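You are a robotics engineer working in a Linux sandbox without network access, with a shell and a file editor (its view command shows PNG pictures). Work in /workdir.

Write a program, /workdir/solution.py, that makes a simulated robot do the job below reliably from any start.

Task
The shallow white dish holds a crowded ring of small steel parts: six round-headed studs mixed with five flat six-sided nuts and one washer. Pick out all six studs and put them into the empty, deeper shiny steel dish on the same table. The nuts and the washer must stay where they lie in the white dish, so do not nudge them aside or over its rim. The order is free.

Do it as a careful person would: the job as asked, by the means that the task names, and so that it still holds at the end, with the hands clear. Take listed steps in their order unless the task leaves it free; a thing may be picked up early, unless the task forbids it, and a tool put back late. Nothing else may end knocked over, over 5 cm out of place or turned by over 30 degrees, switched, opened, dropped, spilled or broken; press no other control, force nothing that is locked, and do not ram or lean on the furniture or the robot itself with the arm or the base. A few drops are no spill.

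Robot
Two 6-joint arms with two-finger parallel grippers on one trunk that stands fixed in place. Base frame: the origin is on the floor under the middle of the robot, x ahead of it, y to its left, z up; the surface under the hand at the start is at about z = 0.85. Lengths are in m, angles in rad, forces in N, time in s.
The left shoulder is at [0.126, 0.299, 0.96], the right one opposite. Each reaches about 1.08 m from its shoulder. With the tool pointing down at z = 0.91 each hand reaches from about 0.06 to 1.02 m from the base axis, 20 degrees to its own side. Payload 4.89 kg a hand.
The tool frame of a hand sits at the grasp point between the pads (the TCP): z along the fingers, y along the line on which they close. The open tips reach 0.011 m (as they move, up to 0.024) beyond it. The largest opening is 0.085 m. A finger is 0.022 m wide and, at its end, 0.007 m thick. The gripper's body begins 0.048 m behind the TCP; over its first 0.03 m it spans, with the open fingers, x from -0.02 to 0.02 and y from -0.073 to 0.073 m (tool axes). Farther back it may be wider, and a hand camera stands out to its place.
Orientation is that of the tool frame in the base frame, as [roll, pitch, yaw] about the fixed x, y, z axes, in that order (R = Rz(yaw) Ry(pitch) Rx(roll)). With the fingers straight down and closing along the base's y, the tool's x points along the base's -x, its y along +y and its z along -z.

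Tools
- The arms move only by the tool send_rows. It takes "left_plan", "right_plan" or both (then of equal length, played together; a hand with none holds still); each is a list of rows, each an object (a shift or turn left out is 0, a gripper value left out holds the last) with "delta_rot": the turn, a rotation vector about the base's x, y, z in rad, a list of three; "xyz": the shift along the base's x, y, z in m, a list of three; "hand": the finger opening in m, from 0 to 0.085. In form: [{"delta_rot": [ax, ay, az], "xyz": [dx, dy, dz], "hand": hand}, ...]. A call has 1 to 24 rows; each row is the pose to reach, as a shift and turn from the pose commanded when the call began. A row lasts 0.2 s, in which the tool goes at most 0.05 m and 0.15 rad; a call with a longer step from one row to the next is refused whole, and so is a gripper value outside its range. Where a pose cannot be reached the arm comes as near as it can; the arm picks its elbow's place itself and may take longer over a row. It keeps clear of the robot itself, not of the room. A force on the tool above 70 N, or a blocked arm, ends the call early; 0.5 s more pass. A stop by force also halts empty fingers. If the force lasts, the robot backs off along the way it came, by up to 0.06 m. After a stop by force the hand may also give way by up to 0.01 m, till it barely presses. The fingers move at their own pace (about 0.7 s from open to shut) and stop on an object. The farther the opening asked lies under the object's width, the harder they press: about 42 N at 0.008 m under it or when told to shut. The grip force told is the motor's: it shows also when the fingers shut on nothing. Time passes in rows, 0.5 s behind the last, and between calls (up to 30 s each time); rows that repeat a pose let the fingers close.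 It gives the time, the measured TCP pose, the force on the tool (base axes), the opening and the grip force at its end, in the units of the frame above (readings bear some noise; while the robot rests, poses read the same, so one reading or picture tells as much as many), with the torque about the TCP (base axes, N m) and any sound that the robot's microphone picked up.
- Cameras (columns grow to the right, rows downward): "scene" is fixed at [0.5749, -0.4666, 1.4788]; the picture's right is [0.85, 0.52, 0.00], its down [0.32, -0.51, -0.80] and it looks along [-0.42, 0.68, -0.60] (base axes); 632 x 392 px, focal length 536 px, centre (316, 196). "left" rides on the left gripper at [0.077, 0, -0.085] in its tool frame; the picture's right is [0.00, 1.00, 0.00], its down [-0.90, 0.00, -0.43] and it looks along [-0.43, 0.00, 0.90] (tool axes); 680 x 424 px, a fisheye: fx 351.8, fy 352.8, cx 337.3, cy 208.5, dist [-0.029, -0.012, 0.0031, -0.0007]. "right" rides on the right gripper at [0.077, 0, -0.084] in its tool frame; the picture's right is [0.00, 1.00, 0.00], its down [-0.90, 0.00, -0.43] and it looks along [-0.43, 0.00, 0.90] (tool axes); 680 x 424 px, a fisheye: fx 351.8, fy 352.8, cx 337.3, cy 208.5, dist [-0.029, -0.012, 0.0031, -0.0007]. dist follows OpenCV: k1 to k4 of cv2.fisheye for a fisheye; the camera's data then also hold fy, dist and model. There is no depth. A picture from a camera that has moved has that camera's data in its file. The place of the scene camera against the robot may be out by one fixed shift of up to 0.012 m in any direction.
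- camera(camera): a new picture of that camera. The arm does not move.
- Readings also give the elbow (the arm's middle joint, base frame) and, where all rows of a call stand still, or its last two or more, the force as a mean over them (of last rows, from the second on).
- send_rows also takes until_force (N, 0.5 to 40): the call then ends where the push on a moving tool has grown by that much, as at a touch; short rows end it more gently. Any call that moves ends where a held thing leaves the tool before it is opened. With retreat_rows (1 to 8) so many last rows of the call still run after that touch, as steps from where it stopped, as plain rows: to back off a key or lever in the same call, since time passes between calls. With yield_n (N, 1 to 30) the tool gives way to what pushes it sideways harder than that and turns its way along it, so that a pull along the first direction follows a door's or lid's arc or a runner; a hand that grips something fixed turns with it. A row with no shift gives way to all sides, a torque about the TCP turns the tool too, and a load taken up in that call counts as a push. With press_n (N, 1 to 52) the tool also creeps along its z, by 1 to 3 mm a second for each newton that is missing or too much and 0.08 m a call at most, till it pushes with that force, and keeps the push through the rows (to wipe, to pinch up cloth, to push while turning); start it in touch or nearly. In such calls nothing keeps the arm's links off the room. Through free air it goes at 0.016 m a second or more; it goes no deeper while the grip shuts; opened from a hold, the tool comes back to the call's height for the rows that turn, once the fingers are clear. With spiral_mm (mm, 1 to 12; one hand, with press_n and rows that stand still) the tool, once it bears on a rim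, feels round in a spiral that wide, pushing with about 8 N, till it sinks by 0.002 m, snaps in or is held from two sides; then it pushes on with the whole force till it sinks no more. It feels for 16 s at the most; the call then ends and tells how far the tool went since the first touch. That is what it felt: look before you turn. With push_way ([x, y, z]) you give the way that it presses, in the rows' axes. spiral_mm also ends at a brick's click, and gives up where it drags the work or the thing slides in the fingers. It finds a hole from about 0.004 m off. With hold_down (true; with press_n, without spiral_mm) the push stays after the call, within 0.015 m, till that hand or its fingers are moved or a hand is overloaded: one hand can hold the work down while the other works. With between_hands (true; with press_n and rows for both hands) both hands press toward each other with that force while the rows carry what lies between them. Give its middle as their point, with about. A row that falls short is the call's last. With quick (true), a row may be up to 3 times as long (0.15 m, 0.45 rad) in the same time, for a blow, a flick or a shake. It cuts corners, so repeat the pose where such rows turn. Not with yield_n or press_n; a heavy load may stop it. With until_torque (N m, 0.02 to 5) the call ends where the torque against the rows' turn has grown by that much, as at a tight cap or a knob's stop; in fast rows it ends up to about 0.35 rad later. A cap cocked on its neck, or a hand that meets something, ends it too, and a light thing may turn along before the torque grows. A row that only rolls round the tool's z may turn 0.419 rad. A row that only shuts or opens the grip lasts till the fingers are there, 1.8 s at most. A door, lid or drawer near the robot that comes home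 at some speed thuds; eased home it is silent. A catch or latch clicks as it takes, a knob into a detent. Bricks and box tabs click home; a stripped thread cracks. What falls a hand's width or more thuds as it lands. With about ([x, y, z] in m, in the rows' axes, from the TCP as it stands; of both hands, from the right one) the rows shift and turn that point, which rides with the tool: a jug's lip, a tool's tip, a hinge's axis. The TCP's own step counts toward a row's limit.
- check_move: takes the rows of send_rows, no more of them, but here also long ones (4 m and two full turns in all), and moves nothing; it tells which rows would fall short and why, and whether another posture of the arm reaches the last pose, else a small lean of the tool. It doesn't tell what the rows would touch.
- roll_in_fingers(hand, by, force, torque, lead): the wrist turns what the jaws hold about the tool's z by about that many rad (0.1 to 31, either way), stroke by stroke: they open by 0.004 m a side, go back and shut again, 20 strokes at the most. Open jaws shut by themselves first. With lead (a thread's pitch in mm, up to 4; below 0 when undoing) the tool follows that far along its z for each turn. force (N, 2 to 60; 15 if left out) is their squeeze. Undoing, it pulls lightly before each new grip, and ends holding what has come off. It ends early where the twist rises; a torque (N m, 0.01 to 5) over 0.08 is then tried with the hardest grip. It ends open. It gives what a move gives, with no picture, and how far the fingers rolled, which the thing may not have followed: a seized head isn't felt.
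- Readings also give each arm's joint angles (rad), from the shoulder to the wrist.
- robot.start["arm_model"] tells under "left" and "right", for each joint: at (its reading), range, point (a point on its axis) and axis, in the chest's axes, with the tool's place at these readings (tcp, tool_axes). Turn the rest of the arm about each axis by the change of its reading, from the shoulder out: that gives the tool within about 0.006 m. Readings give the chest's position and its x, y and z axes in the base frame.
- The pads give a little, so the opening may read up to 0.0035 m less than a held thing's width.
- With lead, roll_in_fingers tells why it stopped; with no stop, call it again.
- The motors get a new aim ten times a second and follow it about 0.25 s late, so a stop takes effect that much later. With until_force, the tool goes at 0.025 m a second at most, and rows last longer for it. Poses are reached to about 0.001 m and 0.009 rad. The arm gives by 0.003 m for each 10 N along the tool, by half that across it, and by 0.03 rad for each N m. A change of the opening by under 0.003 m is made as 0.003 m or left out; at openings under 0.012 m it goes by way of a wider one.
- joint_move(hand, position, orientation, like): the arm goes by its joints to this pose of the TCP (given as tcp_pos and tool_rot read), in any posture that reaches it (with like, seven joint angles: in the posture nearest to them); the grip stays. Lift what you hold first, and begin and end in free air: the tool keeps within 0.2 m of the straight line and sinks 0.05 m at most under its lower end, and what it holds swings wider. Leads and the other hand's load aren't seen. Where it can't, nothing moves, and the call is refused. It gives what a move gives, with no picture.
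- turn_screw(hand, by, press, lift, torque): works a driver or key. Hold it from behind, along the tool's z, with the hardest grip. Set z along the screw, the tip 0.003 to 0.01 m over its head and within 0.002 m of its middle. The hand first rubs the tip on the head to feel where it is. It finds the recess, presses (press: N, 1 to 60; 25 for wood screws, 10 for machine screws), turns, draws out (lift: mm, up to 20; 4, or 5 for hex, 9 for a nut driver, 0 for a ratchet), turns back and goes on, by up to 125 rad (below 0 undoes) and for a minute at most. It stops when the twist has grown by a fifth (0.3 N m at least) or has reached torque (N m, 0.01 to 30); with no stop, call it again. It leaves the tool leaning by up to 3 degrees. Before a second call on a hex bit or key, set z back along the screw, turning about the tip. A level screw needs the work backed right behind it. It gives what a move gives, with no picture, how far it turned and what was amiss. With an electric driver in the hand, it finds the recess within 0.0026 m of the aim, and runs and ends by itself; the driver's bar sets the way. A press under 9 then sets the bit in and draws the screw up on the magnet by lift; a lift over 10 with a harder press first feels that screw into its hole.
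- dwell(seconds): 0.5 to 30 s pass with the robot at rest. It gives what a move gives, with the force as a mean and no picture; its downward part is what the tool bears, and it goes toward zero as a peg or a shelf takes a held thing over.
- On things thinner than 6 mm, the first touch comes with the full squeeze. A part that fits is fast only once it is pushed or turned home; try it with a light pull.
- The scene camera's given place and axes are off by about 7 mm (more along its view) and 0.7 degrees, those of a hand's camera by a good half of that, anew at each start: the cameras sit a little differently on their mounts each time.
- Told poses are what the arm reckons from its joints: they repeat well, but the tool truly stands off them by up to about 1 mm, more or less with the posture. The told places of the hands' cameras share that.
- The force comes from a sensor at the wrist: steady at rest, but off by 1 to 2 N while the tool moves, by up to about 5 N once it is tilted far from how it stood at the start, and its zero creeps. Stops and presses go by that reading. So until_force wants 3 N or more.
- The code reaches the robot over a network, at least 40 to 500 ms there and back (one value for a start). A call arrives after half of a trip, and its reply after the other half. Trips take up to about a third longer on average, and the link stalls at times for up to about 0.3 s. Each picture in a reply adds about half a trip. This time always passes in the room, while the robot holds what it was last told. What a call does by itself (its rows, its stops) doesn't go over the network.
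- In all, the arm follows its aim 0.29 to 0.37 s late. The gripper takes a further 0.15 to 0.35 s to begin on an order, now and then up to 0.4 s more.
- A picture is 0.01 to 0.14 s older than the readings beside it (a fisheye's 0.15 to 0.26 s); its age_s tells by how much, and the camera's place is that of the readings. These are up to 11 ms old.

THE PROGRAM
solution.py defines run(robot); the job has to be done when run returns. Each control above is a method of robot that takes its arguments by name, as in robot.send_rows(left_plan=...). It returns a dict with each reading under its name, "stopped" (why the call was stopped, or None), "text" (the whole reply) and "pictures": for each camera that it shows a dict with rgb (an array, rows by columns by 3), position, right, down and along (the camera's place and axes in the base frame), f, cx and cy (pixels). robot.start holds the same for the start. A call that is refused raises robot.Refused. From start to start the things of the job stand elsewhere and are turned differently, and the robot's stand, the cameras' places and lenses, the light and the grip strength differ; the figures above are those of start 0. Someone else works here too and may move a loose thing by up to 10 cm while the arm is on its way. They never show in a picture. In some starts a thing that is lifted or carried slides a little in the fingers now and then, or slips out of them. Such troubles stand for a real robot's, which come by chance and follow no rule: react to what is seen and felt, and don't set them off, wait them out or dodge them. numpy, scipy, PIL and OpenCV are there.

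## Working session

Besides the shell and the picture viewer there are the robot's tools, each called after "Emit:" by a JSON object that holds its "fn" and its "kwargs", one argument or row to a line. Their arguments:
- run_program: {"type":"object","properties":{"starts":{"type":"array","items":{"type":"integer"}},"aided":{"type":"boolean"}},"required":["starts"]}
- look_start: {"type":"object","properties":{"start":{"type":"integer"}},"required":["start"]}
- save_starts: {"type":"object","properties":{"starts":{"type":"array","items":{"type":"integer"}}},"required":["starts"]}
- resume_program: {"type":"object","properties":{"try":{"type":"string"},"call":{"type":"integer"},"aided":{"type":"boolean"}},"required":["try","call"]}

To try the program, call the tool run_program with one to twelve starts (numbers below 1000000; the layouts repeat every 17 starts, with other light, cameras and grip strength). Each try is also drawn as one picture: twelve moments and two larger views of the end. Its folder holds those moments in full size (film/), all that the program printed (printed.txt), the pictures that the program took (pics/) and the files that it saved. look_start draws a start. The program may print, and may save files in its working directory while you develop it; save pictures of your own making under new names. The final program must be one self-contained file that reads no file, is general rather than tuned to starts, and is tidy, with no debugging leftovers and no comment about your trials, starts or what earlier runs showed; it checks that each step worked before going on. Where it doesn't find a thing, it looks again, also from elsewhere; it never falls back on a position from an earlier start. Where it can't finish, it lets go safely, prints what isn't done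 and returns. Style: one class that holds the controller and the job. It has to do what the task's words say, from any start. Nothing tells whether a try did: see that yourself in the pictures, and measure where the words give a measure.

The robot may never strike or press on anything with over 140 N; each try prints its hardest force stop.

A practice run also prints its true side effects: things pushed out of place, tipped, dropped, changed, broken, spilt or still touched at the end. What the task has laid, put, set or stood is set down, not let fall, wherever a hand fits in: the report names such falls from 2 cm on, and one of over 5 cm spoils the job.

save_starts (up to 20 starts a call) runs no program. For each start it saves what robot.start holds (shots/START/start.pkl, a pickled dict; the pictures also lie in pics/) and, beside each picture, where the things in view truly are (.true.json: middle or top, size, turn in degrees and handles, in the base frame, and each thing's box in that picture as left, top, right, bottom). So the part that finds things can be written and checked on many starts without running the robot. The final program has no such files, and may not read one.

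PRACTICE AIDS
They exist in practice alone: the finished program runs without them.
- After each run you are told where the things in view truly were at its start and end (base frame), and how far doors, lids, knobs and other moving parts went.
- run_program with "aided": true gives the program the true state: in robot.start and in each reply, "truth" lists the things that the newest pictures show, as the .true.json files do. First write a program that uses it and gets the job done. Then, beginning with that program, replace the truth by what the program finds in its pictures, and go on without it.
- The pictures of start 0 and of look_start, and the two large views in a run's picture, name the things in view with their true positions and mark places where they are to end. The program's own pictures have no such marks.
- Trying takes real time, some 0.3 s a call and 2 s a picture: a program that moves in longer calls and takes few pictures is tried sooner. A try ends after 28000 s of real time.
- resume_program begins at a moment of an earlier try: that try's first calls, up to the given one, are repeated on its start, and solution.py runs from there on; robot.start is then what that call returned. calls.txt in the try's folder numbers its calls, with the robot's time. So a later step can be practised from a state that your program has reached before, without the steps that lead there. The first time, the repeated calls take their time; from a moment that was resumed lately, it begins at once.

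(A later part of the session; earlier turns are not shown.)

Emit:
{"fn": "run_program", "kwargs": {
  "starts": [0,2],
  "aided": true
}}

```text
start 0: the program ran to its end; ended at 39 s after 32 calls; force stops 0; side effects: none; picture: runs/003_start0/film.png
truly, at the start (base frame, m): steel stud middle [0.33, 0.29, 0.864], turned -90.0 degrees; stud dish middle [0.337, 0.028, 0.871], turned -81.0 degrees; steel stud middle [0.38, 0.319, 0.864], turned -90.0 degrees; steel stud middle [0.38, 0.377, 0.864], turned -90.0 degrees; spare stud middle [0.33, 0.406, 0.864], turned -90.0 degrees; spare stud middle [0.28, 0.377, 0.864], turned -90.0 degrees; spare stud middle [0.28, 0.319, 0.864], turned -90.0 degrees; nut middle [0.359, 0.298, 0.858], turned -90.0 degrees; nut middle [0.388, 0.348, 0.858], turned -90.0 degrees; nut middle [0.359, 0.398, 0.858], turned -90.0 degrees; nut middle [0.301, 0.398, 0.858], turned -90.0 degrees; nut middle [0.272, 0.348, 0.858], turned -90.0 degrees; washer middle [0.301, 0.298, 0.855], turned -90.0 degrees; bezel ring middle [0.722, 0.312, 0.961], turned -90.0 degrees; round part middle [0.466, 0.741, 0.884], turned -160.0 degrees; weighing dish middle [0.33, 0.348, 0.861], turned -90.0 degrees
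truly, at the end (base frame, m): steel stud middle [0.33, 0.29, 0.864], turned -90.0 degrees; stud dish middle [0.337, 0.028, 0.871], turned -81.0 degrees; steel stud middle [0.38, 0.319, 0.864], turned -90.0 degrees; steel stud middle [0.38, 0.377, 0.864], turned -90.0 degrees; spare stud middle [0.33, 0.406, 0.864], turned -90.0 degrees; spare stud middle [0.28, 0.377, 0.864], turned -90.0 degrees; spare stud middle [0.28, 0.319, 0.864], turned -90.0 degrees; nut middle [0.359, 0.298, 0.858], turned -90.0 degrees; nut middle [0.388, 0.348, 0.858], turned -90.0 degrees; nut middle [0.359, 0.398, 0.858], turned -90.0 degrees; nut middle [0.301, 0.398, 0.858], turned -90.0 degrees; nut middle [0.272, 0.348, 0.858], turned -90.0 degrees; washer middle [0.301, 0.298, 0.855], turned -90.0 degrees; weighing dish middle [0.33, 0.348, 0.861], turned -90.0 degrees; fourth chain link middle [0.724, 0.051, 0.897], turned to 45.6 degrees (shut -4.0, open 46.0); eleventh chain link middle [0.724, -0.135, 0.861], turned to -0.0 degrees (shut -4.0, open 46.0)
truly, parts that move: gauge button slides from 0 (shut) to 4 (open) mm: -0 at the start, -0 to -0 on the way, -0 at the end; second chain link turns from -4 (shut) to 46 (open) degrees: -1.7 at the start, -1.7 to -1.7 on the way, -1.7 at the end; third chain link turns from -4 (shut) to 46 (open) degrees: 44.4 at the start, 44.4 to 44.4 on the way, 44.4 at the end; fourth chain link turns from -4 (shut) to 46 (open) degrees: 45.6 at the start, 45.6 to 45.6 on the way, 45.6 at the end; eleventh chain link turns from -4 (shut) to 46 (open) degrees: -0 at the start, -0 to -0 on the way, -0 at the end
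'pivot': [0.724, 0.03, 0.933], 'now': 44.4, 'shut_open': [-4.0, 46.0]}], 'pictures': {}}
{'stopped': None, 'text': 'every row is in reach', 'every row is in reach': '', 'truth': [{'name': 'steel stud', 'centre': [0.33, 0.29, 0.864], 'size': [0.014, 0.013, 0.02], 'yaw': -90.0, 'tilt': 0, 'foot_top_z': [0.854, 0.873]}, {'name': 'stud dish', 'centre': [0.337, 0.028, 0.871], 'size': [0.15, 0.146, 0.042], 'yaw': -81.0, 'tilt': 0, 'foot_top_z': [0.85, 0.892]}, {'name': 'steel stud', 'centre': [0.38, 0.319, 0.864], 'size': [0.014, 0.013, 0.02], 'yaw': -90.0, 'tilt': 0, 'foot_top_z': [0.854, 0.873]}, {'name': 'steel stud', 'centre': [0.38, 0.377, 0.864], 'size': [0.014, 0.013, 0.02], 'yaw': -90.0, 'tilt': 0, 'foot_top_z': [0.854, 0.873]}, {'name': 'spare stud', 'centre': [0.33, 0.406, 0.864], 'size': [0.014, 0.013, 0.02], 'yaw': -90.0, 'tilt': 0, 'foot_top_z': [0.854, 0.873]}, {'name': 'spare stud', 'centre': [0.28, 0.377, 0.864], 'size': [0.014, 0.013, 0.02], 'yaw': -90.0, 'tilt': 0, 'foot_top_z': [0.854, 0.873]}, {'name': 'spare stud', 'centre': [0.28, 0.319, 0.864], 'size': [0.014, 0.013, 0.02], 'yaw': -90.0, 'tilt': 0, 'foot_top_z': [0.854, 0.873]}, {'name': 'nut', 'centre': [0.359, 0.298, 0.858], 'size': [0.019, 0.016, 0.008], 'yaw': -90.0, 'tilt': 0, 'foot_top_z': [0.854, 0.862]}, {'name': 'nut', 'centre': [0.388, 0.348, 0.858], 'size': [0.019, 0.016, 0.008], 'yaw': -90.0, 'tilt': 0, 'foot_top_z': [0.854, 0.862]}, {'name': 'nut', 'centre': [0.359, 0.398, 0.858], 'size': [0.019, 0.016, 0.008], 'yaw': -90.0, 'tilt': 0, 'foot_top_z': [0.854, 0.862]}, {'name': 'nut', 'centre': [0.301, 0.398, 0.858], 'size': [0.019, 0.016, 0.008], 'yaw': -90.0, 'tilt': 0, 'foot_top_z': [0.854, 0.862]}, {'name': 'nut', 'centre': [0.272, 0.348, 0.858], 'size': [0.019, 0.016, 0.008], 'yaw': -90.0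, 'tilt': 0, 'foot_top_z': [0.854, 0.862]}, {'name': 'washer', 'centre': [0.301, 0.298, 0.855], 'size': [0.024, 0.024, 0.003], 'yaw': -90.0, 'tilt': 0, 'foot_top_z': [0.854, 0.857]}, {'name': 'weighing dish', 'centre': [0.33, 0.348, 0.861], 'size': [0.188, 0.183, 0.022], 'yaw': -90.0, 'tilt': 0, 'foot_top_z': [0.85, 0.872]}, {'name': 'second chain link', 'centre': [0.724, 0.015, 0.933], 'moves': 'turns', 'axis': [-1.0, 0.0, 0.0], 'pivot': [0.724, 0.0, 0.933], 'now': -1.7, 'shut_open': [-4.0, 46.0]}, {'name': 'third chain link', 'centre': [0.724, 0.041, 0.923], 'moves': 'turns', 'axis': [-1.0, 0.0, 0.0], 'pivot': [0.724, 0.03, 0.933], 'now': 44.4, 'shut_open': [-4.0, 46.0]}], 'pictures': {}}

start 2: the program ran to its end; ended at 46 s after 32 calls; force stops 0; side effects: none; picture: runs/003_start2/film.png
truly, at the start (base frame, m): steel stud middle [0.416, -0.008, 0.864], turned -90.0 degrees; stud dish middle [0.447, -0.496, 0.871], turned -121.0 degrees; steel stud middle [0.466, 0.021, 0.864], turned -90.0 degrees; steel stud middle [0.466, 0.079, 0.864], turned -90.0 degrees; spare stud middle [0.416, 0.108, 0.864], turned -90.0 degrees; spare stud middle [0.366, 0.079, 0.864], turned -90.0 degrees; spare stud middle [0.366, 0.021, 0.864], turned -90.0 degrees; nut middle [0.445, 0.0, 0.858], turned -90.0 degrees; nut middle [0.474, 0.05, 0.858], turned -90.0 degrees; nut middle [0.445, 0.1, 0.858], turned -90.0 degrees; nut middle [0.387, 0.1, 0.858], turned -90.0 degrees; nut middle [0.358, 0.05, 0.858], turned -90.0 degrees; washer middle [0.387, 0.0, 0.855], turned -90.0 degrees; bezel ring middle [0.772, 0.212, 0.961], turned -90.0 degrees; weighing dish middle [0.416, 0.05, 0.861], turned -90.0 degrees; first chain link middle [0.774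, -0.115, 0.933], turned to 1.5 degrees (shut -4.0, open 46.0)
truly, at the end (base frame, m): steel stud middle [0.416, -0.008, 0.864], turned -90.0 degrees; stud dish middle [0.447, -0.496, 0.871], turned -121.0 degrees; steel stud middle [0.466, 0.021, 0.864], turned -90.0 degrees; steel stud middle [0.466, 0.079, 0.864], turned -90.0 degrees; spare stud middle [0.416, 0.108, 0.864], turned -90.0 degrees; spare stud middle [0.366, 0.079, 0.864], turned -90.0 degrees; spare stud middle [0.366, 0.021, 0.864], turned -90.0 degrees; nut middle [0.445, 0.0, 0.858], turned -90.0 degrees; nut middle [0.474, 0.05, 0.858], turned -90.0 degrees; nut middle [0.445, 0.1, 0.858], turned -90.0 degrees; nut middle [0.387, 0.1, 0.858], turned -90.0 degrees; nut middle [0.358, 0.05, 0.858], turned -90.0 degrees; washer middle [0.387, 0.0, 0.855], turned -90.0 degrees; gauge button middle [0.54, -0.805, 0.915], slid to -0.0 (shut 0.0, open 0.004); left stake button middle [0.614, -0.79, 0.915], slid to -0.0 (shut 0.0, open 0.004); read button middle [0.54, -0.855, 0.915], slid to -0.0 (shut 0.0, open 0.004)
truly, parts that move: first chain link turns from -4 (shut) to 46 (open) degrees: 1.5 at the start, 1.5 to 1.5 on the way, 1.5 at the end; last chain link turns from -4 (shut) to 46 (open) degrees: -0 at the start, -0 to -0 on the way, -0 at the end; twelfth chain link turns from -4 (shut) to 46 (open) degrees: -0 at the start, -0 to -0 on the way, -0 at the end; second chain link turns from -4 (shut) to 46 (open) degrees: -1.7 at the start, -1.7 to -1.7 on the way, -1.7 at the end; third chain link turns from -4 (shut) to 46 (open) degrees: 44.4 at the start, 44.4 to 44.4 on the way, 44.4 at the end; fourth chain link turns from -4 (shut) to 46 (open) degrees: 45.6 at the start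, 45.6 to 45.6 on the way, 45.6 at the end; sixth chain link turns from -4 (shut) to 46 (open) degrees: 44.5 at the start, 44.5 to 44.5 on the way, 44.5 at the end; eleventh chain link turns from -4 (shut) to 46 (open) degrees: -0 at the start, -0 to -0 on the way, -0 at the end
'shut_open': [0.0, 0.004]}], 'pictures': {}}
{'stopped': None, 'text': 'every row is in reach', 'every row is in reach': '', 'truth': [{'name': 'steel stud', 'centre': [0.416, -0.008, 0.864], 'size': [0.014, 0.013, 0.02], 'yaw': -90.0, 'tilt': 0, 'foot_top_z': [0.854, 0.873]}, {'name': 'stud dish', 'centre': [0.447, -0.496, 0.871], 'size': [0.15, 0.146, 0.042], 'yaw': -121.0, 'tilt': 0, 'foot_top_z': [0.85, 0.892]}, {'name': 'steel stud', 'centre': [0.466, 0.021, 0.864], 'size': [0.014, 0.013, 0.02], 'yaw': -90.0, 'tilt': 0, 'foot_top_z': [0.854, 0.873]}, {'name': 'steel stud', 'centre': [0.466, 0.079, 0.864], 'size': [0.014, 0.013, 0.02], 'yaw': -90.0, 'tilt': 0, 'foot_top_z': [0.854, 0.873]}, {'name': 'spare stud', 'centre': [0.416, 0.108, 0.864], 'size': [0.014, 0.013, 0.02], 'yaw': -90.0, 'tilt': 0, 'foot_top_z': [0.854, 0.873]}, {'name': 'spare stud', 'centre': [0.366, 0.079, 0.864], 'size': [0.014, 0.013, 0.02], 'yaw': -90.0, 'tilt': 0, 'foot_top_z': [0.854, 0.873]}, {'name': 'spare stud', 'centre': [0.366, 0.021, 0.864], 'size': [0.014, 0.013, 0.02], 'yaw': -90.0, 'tilt': 0, 'foot_top_z': [0.854, 0.873]}, {'name': 'nut', 'centre': [0.445, 0.0, 0.858], 'size': [0.019, 0.016, 0.008], 'yaw': -90.0, 'tilt': 0, 'foot_top_z': [0.854, 0.862]}, {'name': 'nut', 'centre': [0.474, 0.05, 0.858], 'size': [0.019, 0.016, 0.008], 'yaw': -90.0, 'tilt': 0, 'foot_top_z': [0.854, 0.862]}, {'name': 'nut', 'centre': [0.445, 0.1, 0.858], 'size': [0.019, 0.016, 0.008], 'yaw': -90.0, 'tilt': 0, 'foot_top_z': [0.854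, 0.862]}, {'name': 'nut', 'centre': [0.387, 0.1, 0.858], 'size': [0.019, 0.016, 0.008], 'yaw': -90.0, 'tilt': 0, 'foot_top_z': [0.854, 0.862]}, {'name': 'nut', 'centre': [0.358, 0.05, 0.858], 'size': [0.019, 0.016, 0.008], 'yaw': -90.0, 'tilt': 0, 'foot_top_z': [0.854, 0.862]}, {'name': 'washer', 'centre': [0.387, 0.0, 0.855], 'size': [0.024, 0.024, 0.003], 'yaw': -90.0, 'tilt': 0, 'foot_top_z': [0.854, 0.857]}, {'name': 'gauge button', 'centre': [0.54, -0.805, 0.915], 'handles': [[0.54, -0.805, 0.919]], 'moves': 'slides', 'axis': [0.0, 0.0, -1.0], 'now': -0.0, 'shut_open': [0.0, 0.004]}, {'name': 'left stake button', 'centre': [0.614, -0.79, 0.915], 'handles': [[0.614, -0.79, 0.919]], 'moves': 'slides', 'axis': [0.0, 0.0, -1.0], 'now': -0.0, 'shut_open': [0.0, 0.004]}, {'name': 'read button', 'centre': [0.54, -0.855, 0.915], 'handles': [[0.54, -0.855, 0.919]], 'moves': 'slides', 'axis': [0.0, 0.0, -1.0], 'now': -0.0, 'shut_open': [0.0, 0.004]}], 'pictures': {}}
```

```bash
cd /workdir; ls runs/003_start0 runs/003_start0/pics | head -40 | tr '\n' ' '; cut -c1-220 runs/003_start0/printed.txt; grep -E "^go" runs/003_start2/printed.txt | cut -c1-200 | sed -n '4,20p'; python3 - <<'E'
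import pickle,cv2,numpy as np
L=pickle.load(open('/workdir/runs/003_start0/log.pkl','rb'))
print([k for k in L[0][1]])
ims=[list(r['pictures'].values())[0]['rgb'][:,:,::-1] for t,r in L[:9]]
cv2.imwrite('/workdir/tmp/z.png',np.vstack([np.hstack(ims[k:k+3]) for k in (0,3,6)]))
E
```

```text
runs/003_start0: calls.txt film film.png log.pkl pics printed.txt solution.py  runs/003_start0/pics: 000_left.json 000_left.png 000_right.json 000_right.png 000_scene.json 000_scene.png 008_left.json 008_left.png 010_left.json 010_left.png 012_left.json 012_left.png 015_left.json 015_left.png 017_left.json 017_left.png 019_left.json 019_left.png 024_left.json 024_left.png 027_left.json 027_left.png 035_left.json 035_left.png 036_scene.json 036_scene.png go [0.38   0.0523 1.22  ] err [-0.0003 -0.0003 -0.0004] None None [] 1.5 0.0851 [-0.1, -1.1, 0.4]
go [ 0.36 -0.55  1.22] err [-0.0002  0.0003  0.0004] None None [] 5.4 0.0851 [0.4, -1.1, 0.5]
go [ 0.15 -0.83  1.22] err [-0.0005  0.      0.0005] None None [] 7.9 0.0851 [0.3, -0.5, 0.2]
go [-0.1  -0.87  1.22] err [ 0.0005  0.0001 -0.0008] None None [] 10.1 0.0851 [0.6, -1.1, 0.5]
go [0.33  0.348 1.08 ] err [ 0.0001  0.0005 -0.0005] [0.0046 0.002  0.0016] None [] 12.0 0.0297 [0.4, 0.4, -0.2]
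go [0.35  0.348 0.97 ] err [-0.0004 -0.      0.0003] [-0.0036 -0.      0.0016] None [] 13.5 0.0297 [0.0, 0.1, 0.2]
go [0.33  0.348 0.97 ] err [-0.0001  0.0004  0.0002] [ 0.0006 -0.0041 -0.0024] None [] 16.1 0.0297 [0.7, -0.4, -0.2]
go [0.33  0.348 0.97 ] err [ 0.0001 -0.0001  0.0002] [-0.002  -0.0003  0.0014] None [] 20.5 0.0297 [-0.5, 0.6, -0.1]
go [0.33 0.29 0.92] err [ 0.0004 -0.0001  0.0002] [0.0016 0.005  0.0016] None [] 23.1 0.0297 [0.4, 0.2, -0.1]
go [0.33  0.29  0.895] err [-0.0007  0.0003 -0.0009] [0.0056 0.     0.0016] None [] 24.2 0.0297 [0.2, -0.1, 0.2]
go [0.33 0.29 0.92] err [ 0.0003 -0.0003  0.0011] [-0.0046 -0.005  -0.0076] None [] 25.2 0.0297 [0.2, 0.1, -0.7]
go [0.33  0.348 0.92 ] err [-0.0005 -0.     -0.0005] [-0.0016  0.002   0.0016] None [] 26.3 0.0 [-0.1, 0.0, -0.1]
go [0.33  0.348 0.92 ] err [-0.0003 -0.0001 -0.0005] [0.0016 0.002  0.0016] None [] 27.2 0.0 [-0.2, -0.3, -0.3]
go [0.33  0.348 0.89 ] err [0.0009 0.0003 0.001 ] [0.0016 0.004  0.0016] None [] 28.2 0.0 [0.3, 0.3, 0.3]
go [0.33  0.348 0.86 ] err [ 0.0004 -0.      0.0177] [0.0016 0.002  0.0016] stopped in row 1 (left hand): the force on the tool changed by as much as was asked; the commanded pose now lies on the row's line, as far along
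go [0.33  0.348 0.89 ] err [-0.0001 -0.0002  0.0004] [-0.0056 -0.002   0.0016] None [] 31.4 0.0299 [-0.2, 0.0, -0.6]
go [0.33  0.348 0.89 ] err [-0.0001 -0.0001 -0.0006] [ 0.0066 -0.005  -0.0066] None [] 32.3 0.0299 [0.4, 0.2, -0.2]
go [0.33  0.348 0.86 ] err [ 0.0004 -0.0002  0.0171] [0.0016 0.002  0.0016] stopped in row 1 (left hand): the force on the tool changed by as much as was asked; the commanded pose now lies on the row's line, as far along
time: 33.8
left_tcp_pos: [0.3304, 0.3478, 0.8771]
left_tool_rot: [3.14, -0.002, -3.14]
left_wrist_force: [0.2, -0.2, 0.8]
left_moment: [0.05, -0.09, 0.03]
left_opening: 0.0299
left_grasp_force: 0.2
left_joint angles: [-0.237, -0.415, 0.0, 2.611, 2.194, 1.573, -0.236]
left_elbow: [-0.105, 0.3731, 1.3488]
right_tcp_pos: [-0.0992, -0.8699, 1.2197]
right_tool_rot: [3.142, 0.0, -3.142]
right_wrist_force: [0.3, -0.9, 0.5]
right_moment: [0.12, 0.05, -0.01]
right_opening: 0.0851
right_grasp_force: 0.1
right_joint angles: [-2.196, -0.063, 0.0, 1.435, 1.372, 1.571, -2.196]
right_elbow: [0.0809, -0.4028, 1.3839]
left joints allow a turn about the tool's z of: [2.793, -3.142]
chest position: [0.0001, -0.0, 0.96]
chest axes: [[1.0, 0.0, 0.0], [0.0, 1.0, 0.0], [0.0, 0.0, 1.0]]
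stopped in row 1 (left hand): the force on the tool changed by as much as was asked; the commanded pose now lies on the row's line, as far along as the tool got
go [0.33  0.348 0.97 ] err [-0.0005 -0.     -0.0002] [0.0016 0.     0.0016] None [] 35.1 0.0299 [0.3, -0.1, -0.9]
go [0.337 0.028 0.99 ] err [0.0003 0.0004 0.0001] [-0.0036 -0.005  -0.0066] None [] 38.5 0.0299 [-0.2, -0.1, -0.4]
{'stopped': None, 'text': 'left hand would fall short: row 2 (row 2: joint 3 at its end (1 is at the shoulder); short by 0.534 m and 0.0 rad; no clear posture reaches the last pose from here)', 'left hand would fall shor
{'stopped': None, 'text': 'every row is in reach', 'every row is in reach': '', 'truth': [{'name': 'steel stud', 'centre': [0.33, 0.29, 0.864], 'size': [0.014, 0.013, 0.02], 'yaw': -90.0, 'tilt': 0, 'foot_top_z': [0.854,
go [-0.1   0.87  1.22] err [-0.0003  0.0001  0.0004] None None [] 9.3 0.0852 [0.2, 0.7, 0.3]
go [0.416 0.05  1.08 ] err [-0.0001 -0.0006  0.0004] [ 0.0006 -0.002  -0.0004] None [] 12.8 0.03 [0.1, 0.2, 0.0]
go [0.436 0.05  0.97 ] err [0.0002 0.0004 0.0001] [-0.0036  0.003   0.0004] None [] 14.6 0.03 [0.1, 0.4, 1.1]
go [0.416 0.05  0.97 ] err [-0.0001 -0.0001 -0.0005] [0.0043 0.     0.0006] None [] 17.6 0.03 [0.3, -0.4, 0.7]
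go [0.416 0.05  0.97 ] err [-0.0001  0.0006 -0.0003] [ 0.0013 -0.0033  0.0014] None [] 23.2 0.03 [0.0, -0.3, 0.5]
go [ 0.416 -0.008  0.92 ] err [-0.0006  0.0001  0.0006] [-0.0004  0.004   0.0036] None [] 26.2 0.03 [0.4, 0.1, 0.4]
go [ 0.416 -0.008  0.895] err [ 0.0003 -0.0005  0.    ] [-0.0016  0.003  -0.0066] None [] 27.7 0.03 [-0.3, 0.1, 0.2]
go [ 0.416 -0.008  0.92 ] err [0.     0.0001 0.    ] [-0.0036 -0.007   0.0016] None [] 29.1 0.03 [-0.2, -0.5, 0.2]
go [0.416 0.05  0.92 ] err [-0.0004  0.0003  0.    ] [0.0004 0.004  0.0016] None [] 30.3 0.0 [0.3, -0.7, 0.8]
go [0.416 0.05  0.92 ] err [ 0.001 -0.     0.   ] [0.0036 0.002  0.0016] None [] 31.4 0.0 [-0.1, -0.1, 0.7]
go [0.416 0.05  0.89 ] err [-0.0004  0.0003  0.    ] [ 0.0004 -0.005  -0.0066] None [] 32.8 0.0 [-0.5, -0.2, 0.4]
go [0.416 0.05  0.86 ] err [-0.0002  0.0005  0.0172] [ 0.0004 -0.005   0.0016] stopped in row 1 (right hand): the force on the tool changed by as much as was asked; the commanded pose now lies on the 
go [0.416 0.05  0.89 ] err [-0.0005 -0.0009 -0.0003] [0.0016 0.003  0.0016] None [] 36.5 0.03 [0.2, -0.5, 0.2]
go [0.416 0.05  0.89 ] err [ 0.0006 -0.0004 -0.0004] [0.0016 0.003  0.0016] None [] 37.5 0.03 [-0.3, 0.0, 0.5]
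go [0.416 0.05  0.86 ] err [-0.0002  0.0009  0.017 ] [-0.0056  0.003  -0.0076] stopped in row 1 (right hand): the force on the tool changed by as much as was asked; the commanded pose now lies on the 
go [0.416 0.05  0.97 ] err [-0.0002 -0.0003 -0.0004] [ 0.0016 -0.007   0.0016] None [] 40.6 0.03 [0.1, 0.1, 0.9]
go [ 0.447 -0.496  0.99 ] err [ 0.0002 -0.0002  0.0002] [0.0086 0.003  0.0016] None [] 44.3 0.03 [0.3, 0.9, 0.7]
['stopped', 'text', 'taken', 'truth', 'pictures']
```

View /workdir/tmp/z.png

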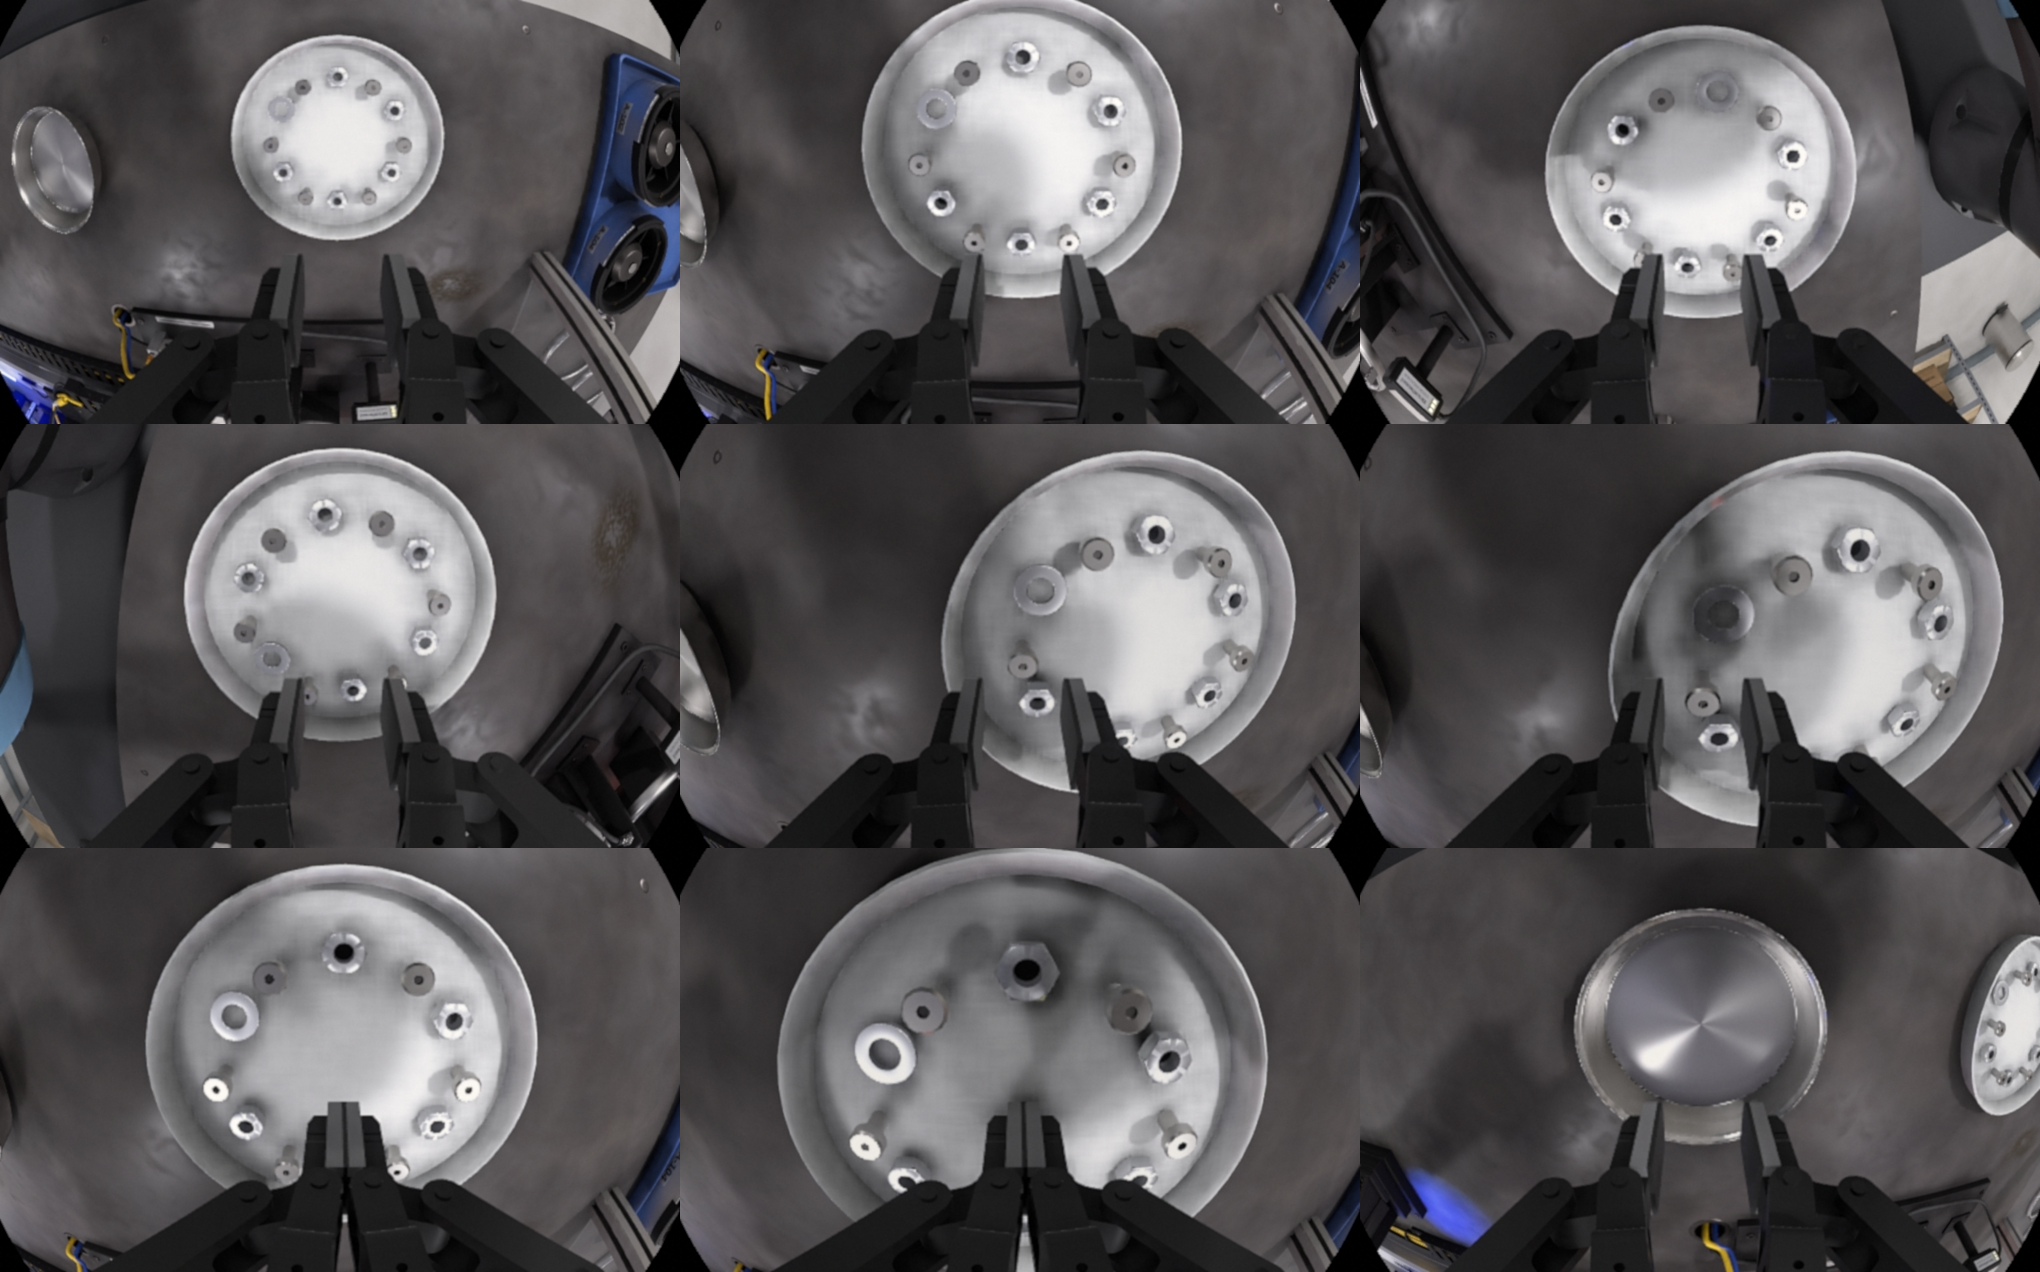

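```bash
cd /workdir; df -h . | tail -1; cat > aided.py <<'E'
import numpy as np, pickle, cv2
from scipy.spatial.transform import Rotation as Rot
def R_of(yaw,tilt=0.0):
    return Rot.from_euler('z',yaw)*Rot.from_euler('y',tilt)*Rot.from_matrix(np.diag([-1.,1,-1]))
def rz(yaw,v): return np.array([np.cos(yaw)*v[0]-np.sin(yaw)*v[1],np.sin(yaw)*v[0]+np.cos(yaw)*v[1]])
class J:
    def __init__(s,robot):
        s.r=robot; s.st=robot.start; s.log=[]; s.cmd={h:s.pose(h) for h in('left','right')}; s.T=robot.start['truth']; s.prev=None
    def pose(s,h): return np.array(s.st[h+'_tcp_pos']),Rot.from_euler('xyz',s.st[h+'_tool_rot'])
    def note(s,T):
        s.T=T
        cur=[(t['name'],np.array(t['centre']),t.get('tilt')) for t in T if 'size' in t and (t['size'][0]<0.03 or 'dish' in t['name'])]
        if s.prev:
            for n,c,tl in cur:
                same=[np.linalg.norm(c-c2) for n2,c2,_ in s.prev if n2==n]
                if same and min(same)>0.0025 and np.linalg.norm(c[:2]-s.pose(s.h)[0][:2])>0.012 and sum(n2==n for n2,_,_ in s.prev)>=sum(n2==n for n2,_,_ in cur):
                    print('  MOVED',n,c,tl,'by',round(min(same),3),'t',s.st['time'],'tcp',s.pose(s.h)[0])
        s.prev=cur
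    def go(s,p,yaw=None,hand=None,h=None,tilt=0.0,hold=1,**kw):
        h=h or s.h
        p0,R0=s.cmd[h]; p=np.array(p,float); d=p-p0
        R=R0 if yaw is None else R_of(yaw,tilt)
        w=(R*R0.inv()).as_rotvec()
        n=int(max(1,np.ceil(np.linalg.norm(d)/0.04),np.ceil(np.linalg.norm(w)/0.14)))
        rows=[dict(xyz=list(d*min(k,n)/n),delta_rot=list(w*min(k,n)/n)) for k in range(1,min(24,n+hold)+1)]
        if hand is not None:
            for r in rows: r['hand']=hand
        s.st=s.r.send_rows(**{h+'_plan':rows},**kw)
        p1,R1=s.pose(h)
        s.cmd[h]=(p,R)
        if s.st['stopped'] or np.linalg.norm(p1-p)>0.003: s.cmd[h]=(p1,R1); print('  !',[l for l in s.st['text'].split('\n')[17:] if 'chest' not in l and 'allow' not in l])
        print('go',np.round(p,4),'err',np.round(p1-p,4),np.round((R1*R.inv()).as_rotvec(),3),s.st['time'],s.st[h+'_opening'],s.st[h+'_wrist_force'])
        s.note(s.st['truth'])
    def grip(s,w):
        s.st=s.r.send_rows(**{s.h+'_plan':[dict(hand=w)]}); print('grip',w,s.st[s.h+'_opening'],s.st[s.h+'_grasp_force'],s.st[s.h+'_wrist_force'],s.st['time'])
        s.note(s.st['truth'])
    def shot(s,tag,cam=None):
        cam=cam or s.h
        r=s.r.camera(camera=cam); pic=dict(r['pictures'][cam]); pic['rgb']=cv2.imencode('.png',pic['rgb'])[1]
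        s.log.append(dict(tag=tag,cam=cam,pic=pic,truth=[t for t in r['truth'] if 'size' in t],st={k:v for k,v in s.st.items() if k not in('truth','pictures','text','arm_model')}))
        s.note(r['truth'])
    def things(s,f): return [t for t in s.T if 'size' in t and f(t)]
    def studs(s): return s.things(lambda t:t['name'].endswith(' stud'))
    def dish(s):
        d=s.things(lambda t:t['name']=='stud dish')
        if d: s.d=np.array(d[0]['centre'][:2])
        return s.d
    def white(s):
        n=s.things(lambda t:t['name'] in('nut','washer'))
        if len(n)==6: s.c=np.mean([t['centre'][:2] for t in n],0)
        return s.c
    def begin(j):
        c,d=j.white(),j.dish()
        j.h,o,sg=('left','right',-1) if c[1]+d[1]>-0.05 else ('right','left',1)
        p,R=j.pose(o)
        j.go([0.38,p[1],1.22],h=o)
        j.go([0.36,sg*0.55,1.22],h=o)
        j.go([0.15,sg*0.83,1.22],h=o)
        j.go([-0.1,sg*0.87,1.22],h=o)
        j.go([*c,1.12],0,0.085); j.shot('hi')
        for yaw in(1.2,-1.2,0):
            c=j.white(); j.go([*(c+rz(yaw,[0.02,0])),1.0],yaw); j.shot('cal')
    def job(j):
        j.begin()
        spots=[(x,y) for x in(0.025,0,-0.025) for y in(-0.017,0.017)]
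        for k in range(8):
            c=j.white(); j.go([c[0]+0.02,c[1],1.0],0,0.028); j.shot('over')
            c=j.white(); S=[t for t in j.studs() if np.linalg.norm(t['centre'][:2]-j.dish())>0.07 and t['tilt']<10]
            if not S or not spots: break
            p=np.array(S[0]['centre'][:2]); a=np.arctan2(*(p-c)[::-1])+np.pi/2; yaw=(a+np.pi/2)%np.pi-np.pi/2
            j.go([*p,0.915],yaw); j.shot('pre')
            p2=min((np.array(t['centre'][:2]) for t in j.studs()),key=lambda q:np.linalg.norm(q-p))
            if np.linalg.norm(p2-p)>0.003: continue
            j.go([*p,0.882],yaw); j.grip(0.0)
            j.go([*p,0.94],yaw); j.shot('held')
            print('  held',[(t['centre'],t['tilt']) for t in j.studs() if t['centre'][2]>0.89])
            if j.st[j.h+'_opening']<0.004: j.grip(0.028); continue
            d=j.dish(); j.go([*d,0.95],0)
            if j.st[j.h+'_opening']<0.004: j.shot('lost'); j.go(j.cmd[j.h][0]+[0,0,0.05],0,0.085); j.shot('lost');continue
            j.shot('steel'); d=j.dish(); q=d+spots.pop(0)
            j.go([*q,0.95],0,hold=0);j.go([*q,0.895],0); j.go([*q,0.872],0,until_force=3,hold=0); j.grip(0.024); j.go([*q,0.95],0); j.shot('put')
            print('  placed',[(t['centre'],t['tilt']) for t in j.studs() if np.linalg.norm(t['centre'][:2]-q)<0.02])
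        for yaw in (0.8,-0.8):
            j.go([*(j.dish()+rz(yaw,[0.02,0])),0.98],yaw,0.085); j.shot('end')
def run(robot):
    j=J(robot)
    try: j.job()
    finally:
        pickle.dump(j.log,open('log.pkl','wb')); print('.'*1600)
E
cp aided.py solution.py
```

```text
/dev/vda        252G  1.5G   80G   2% /
```

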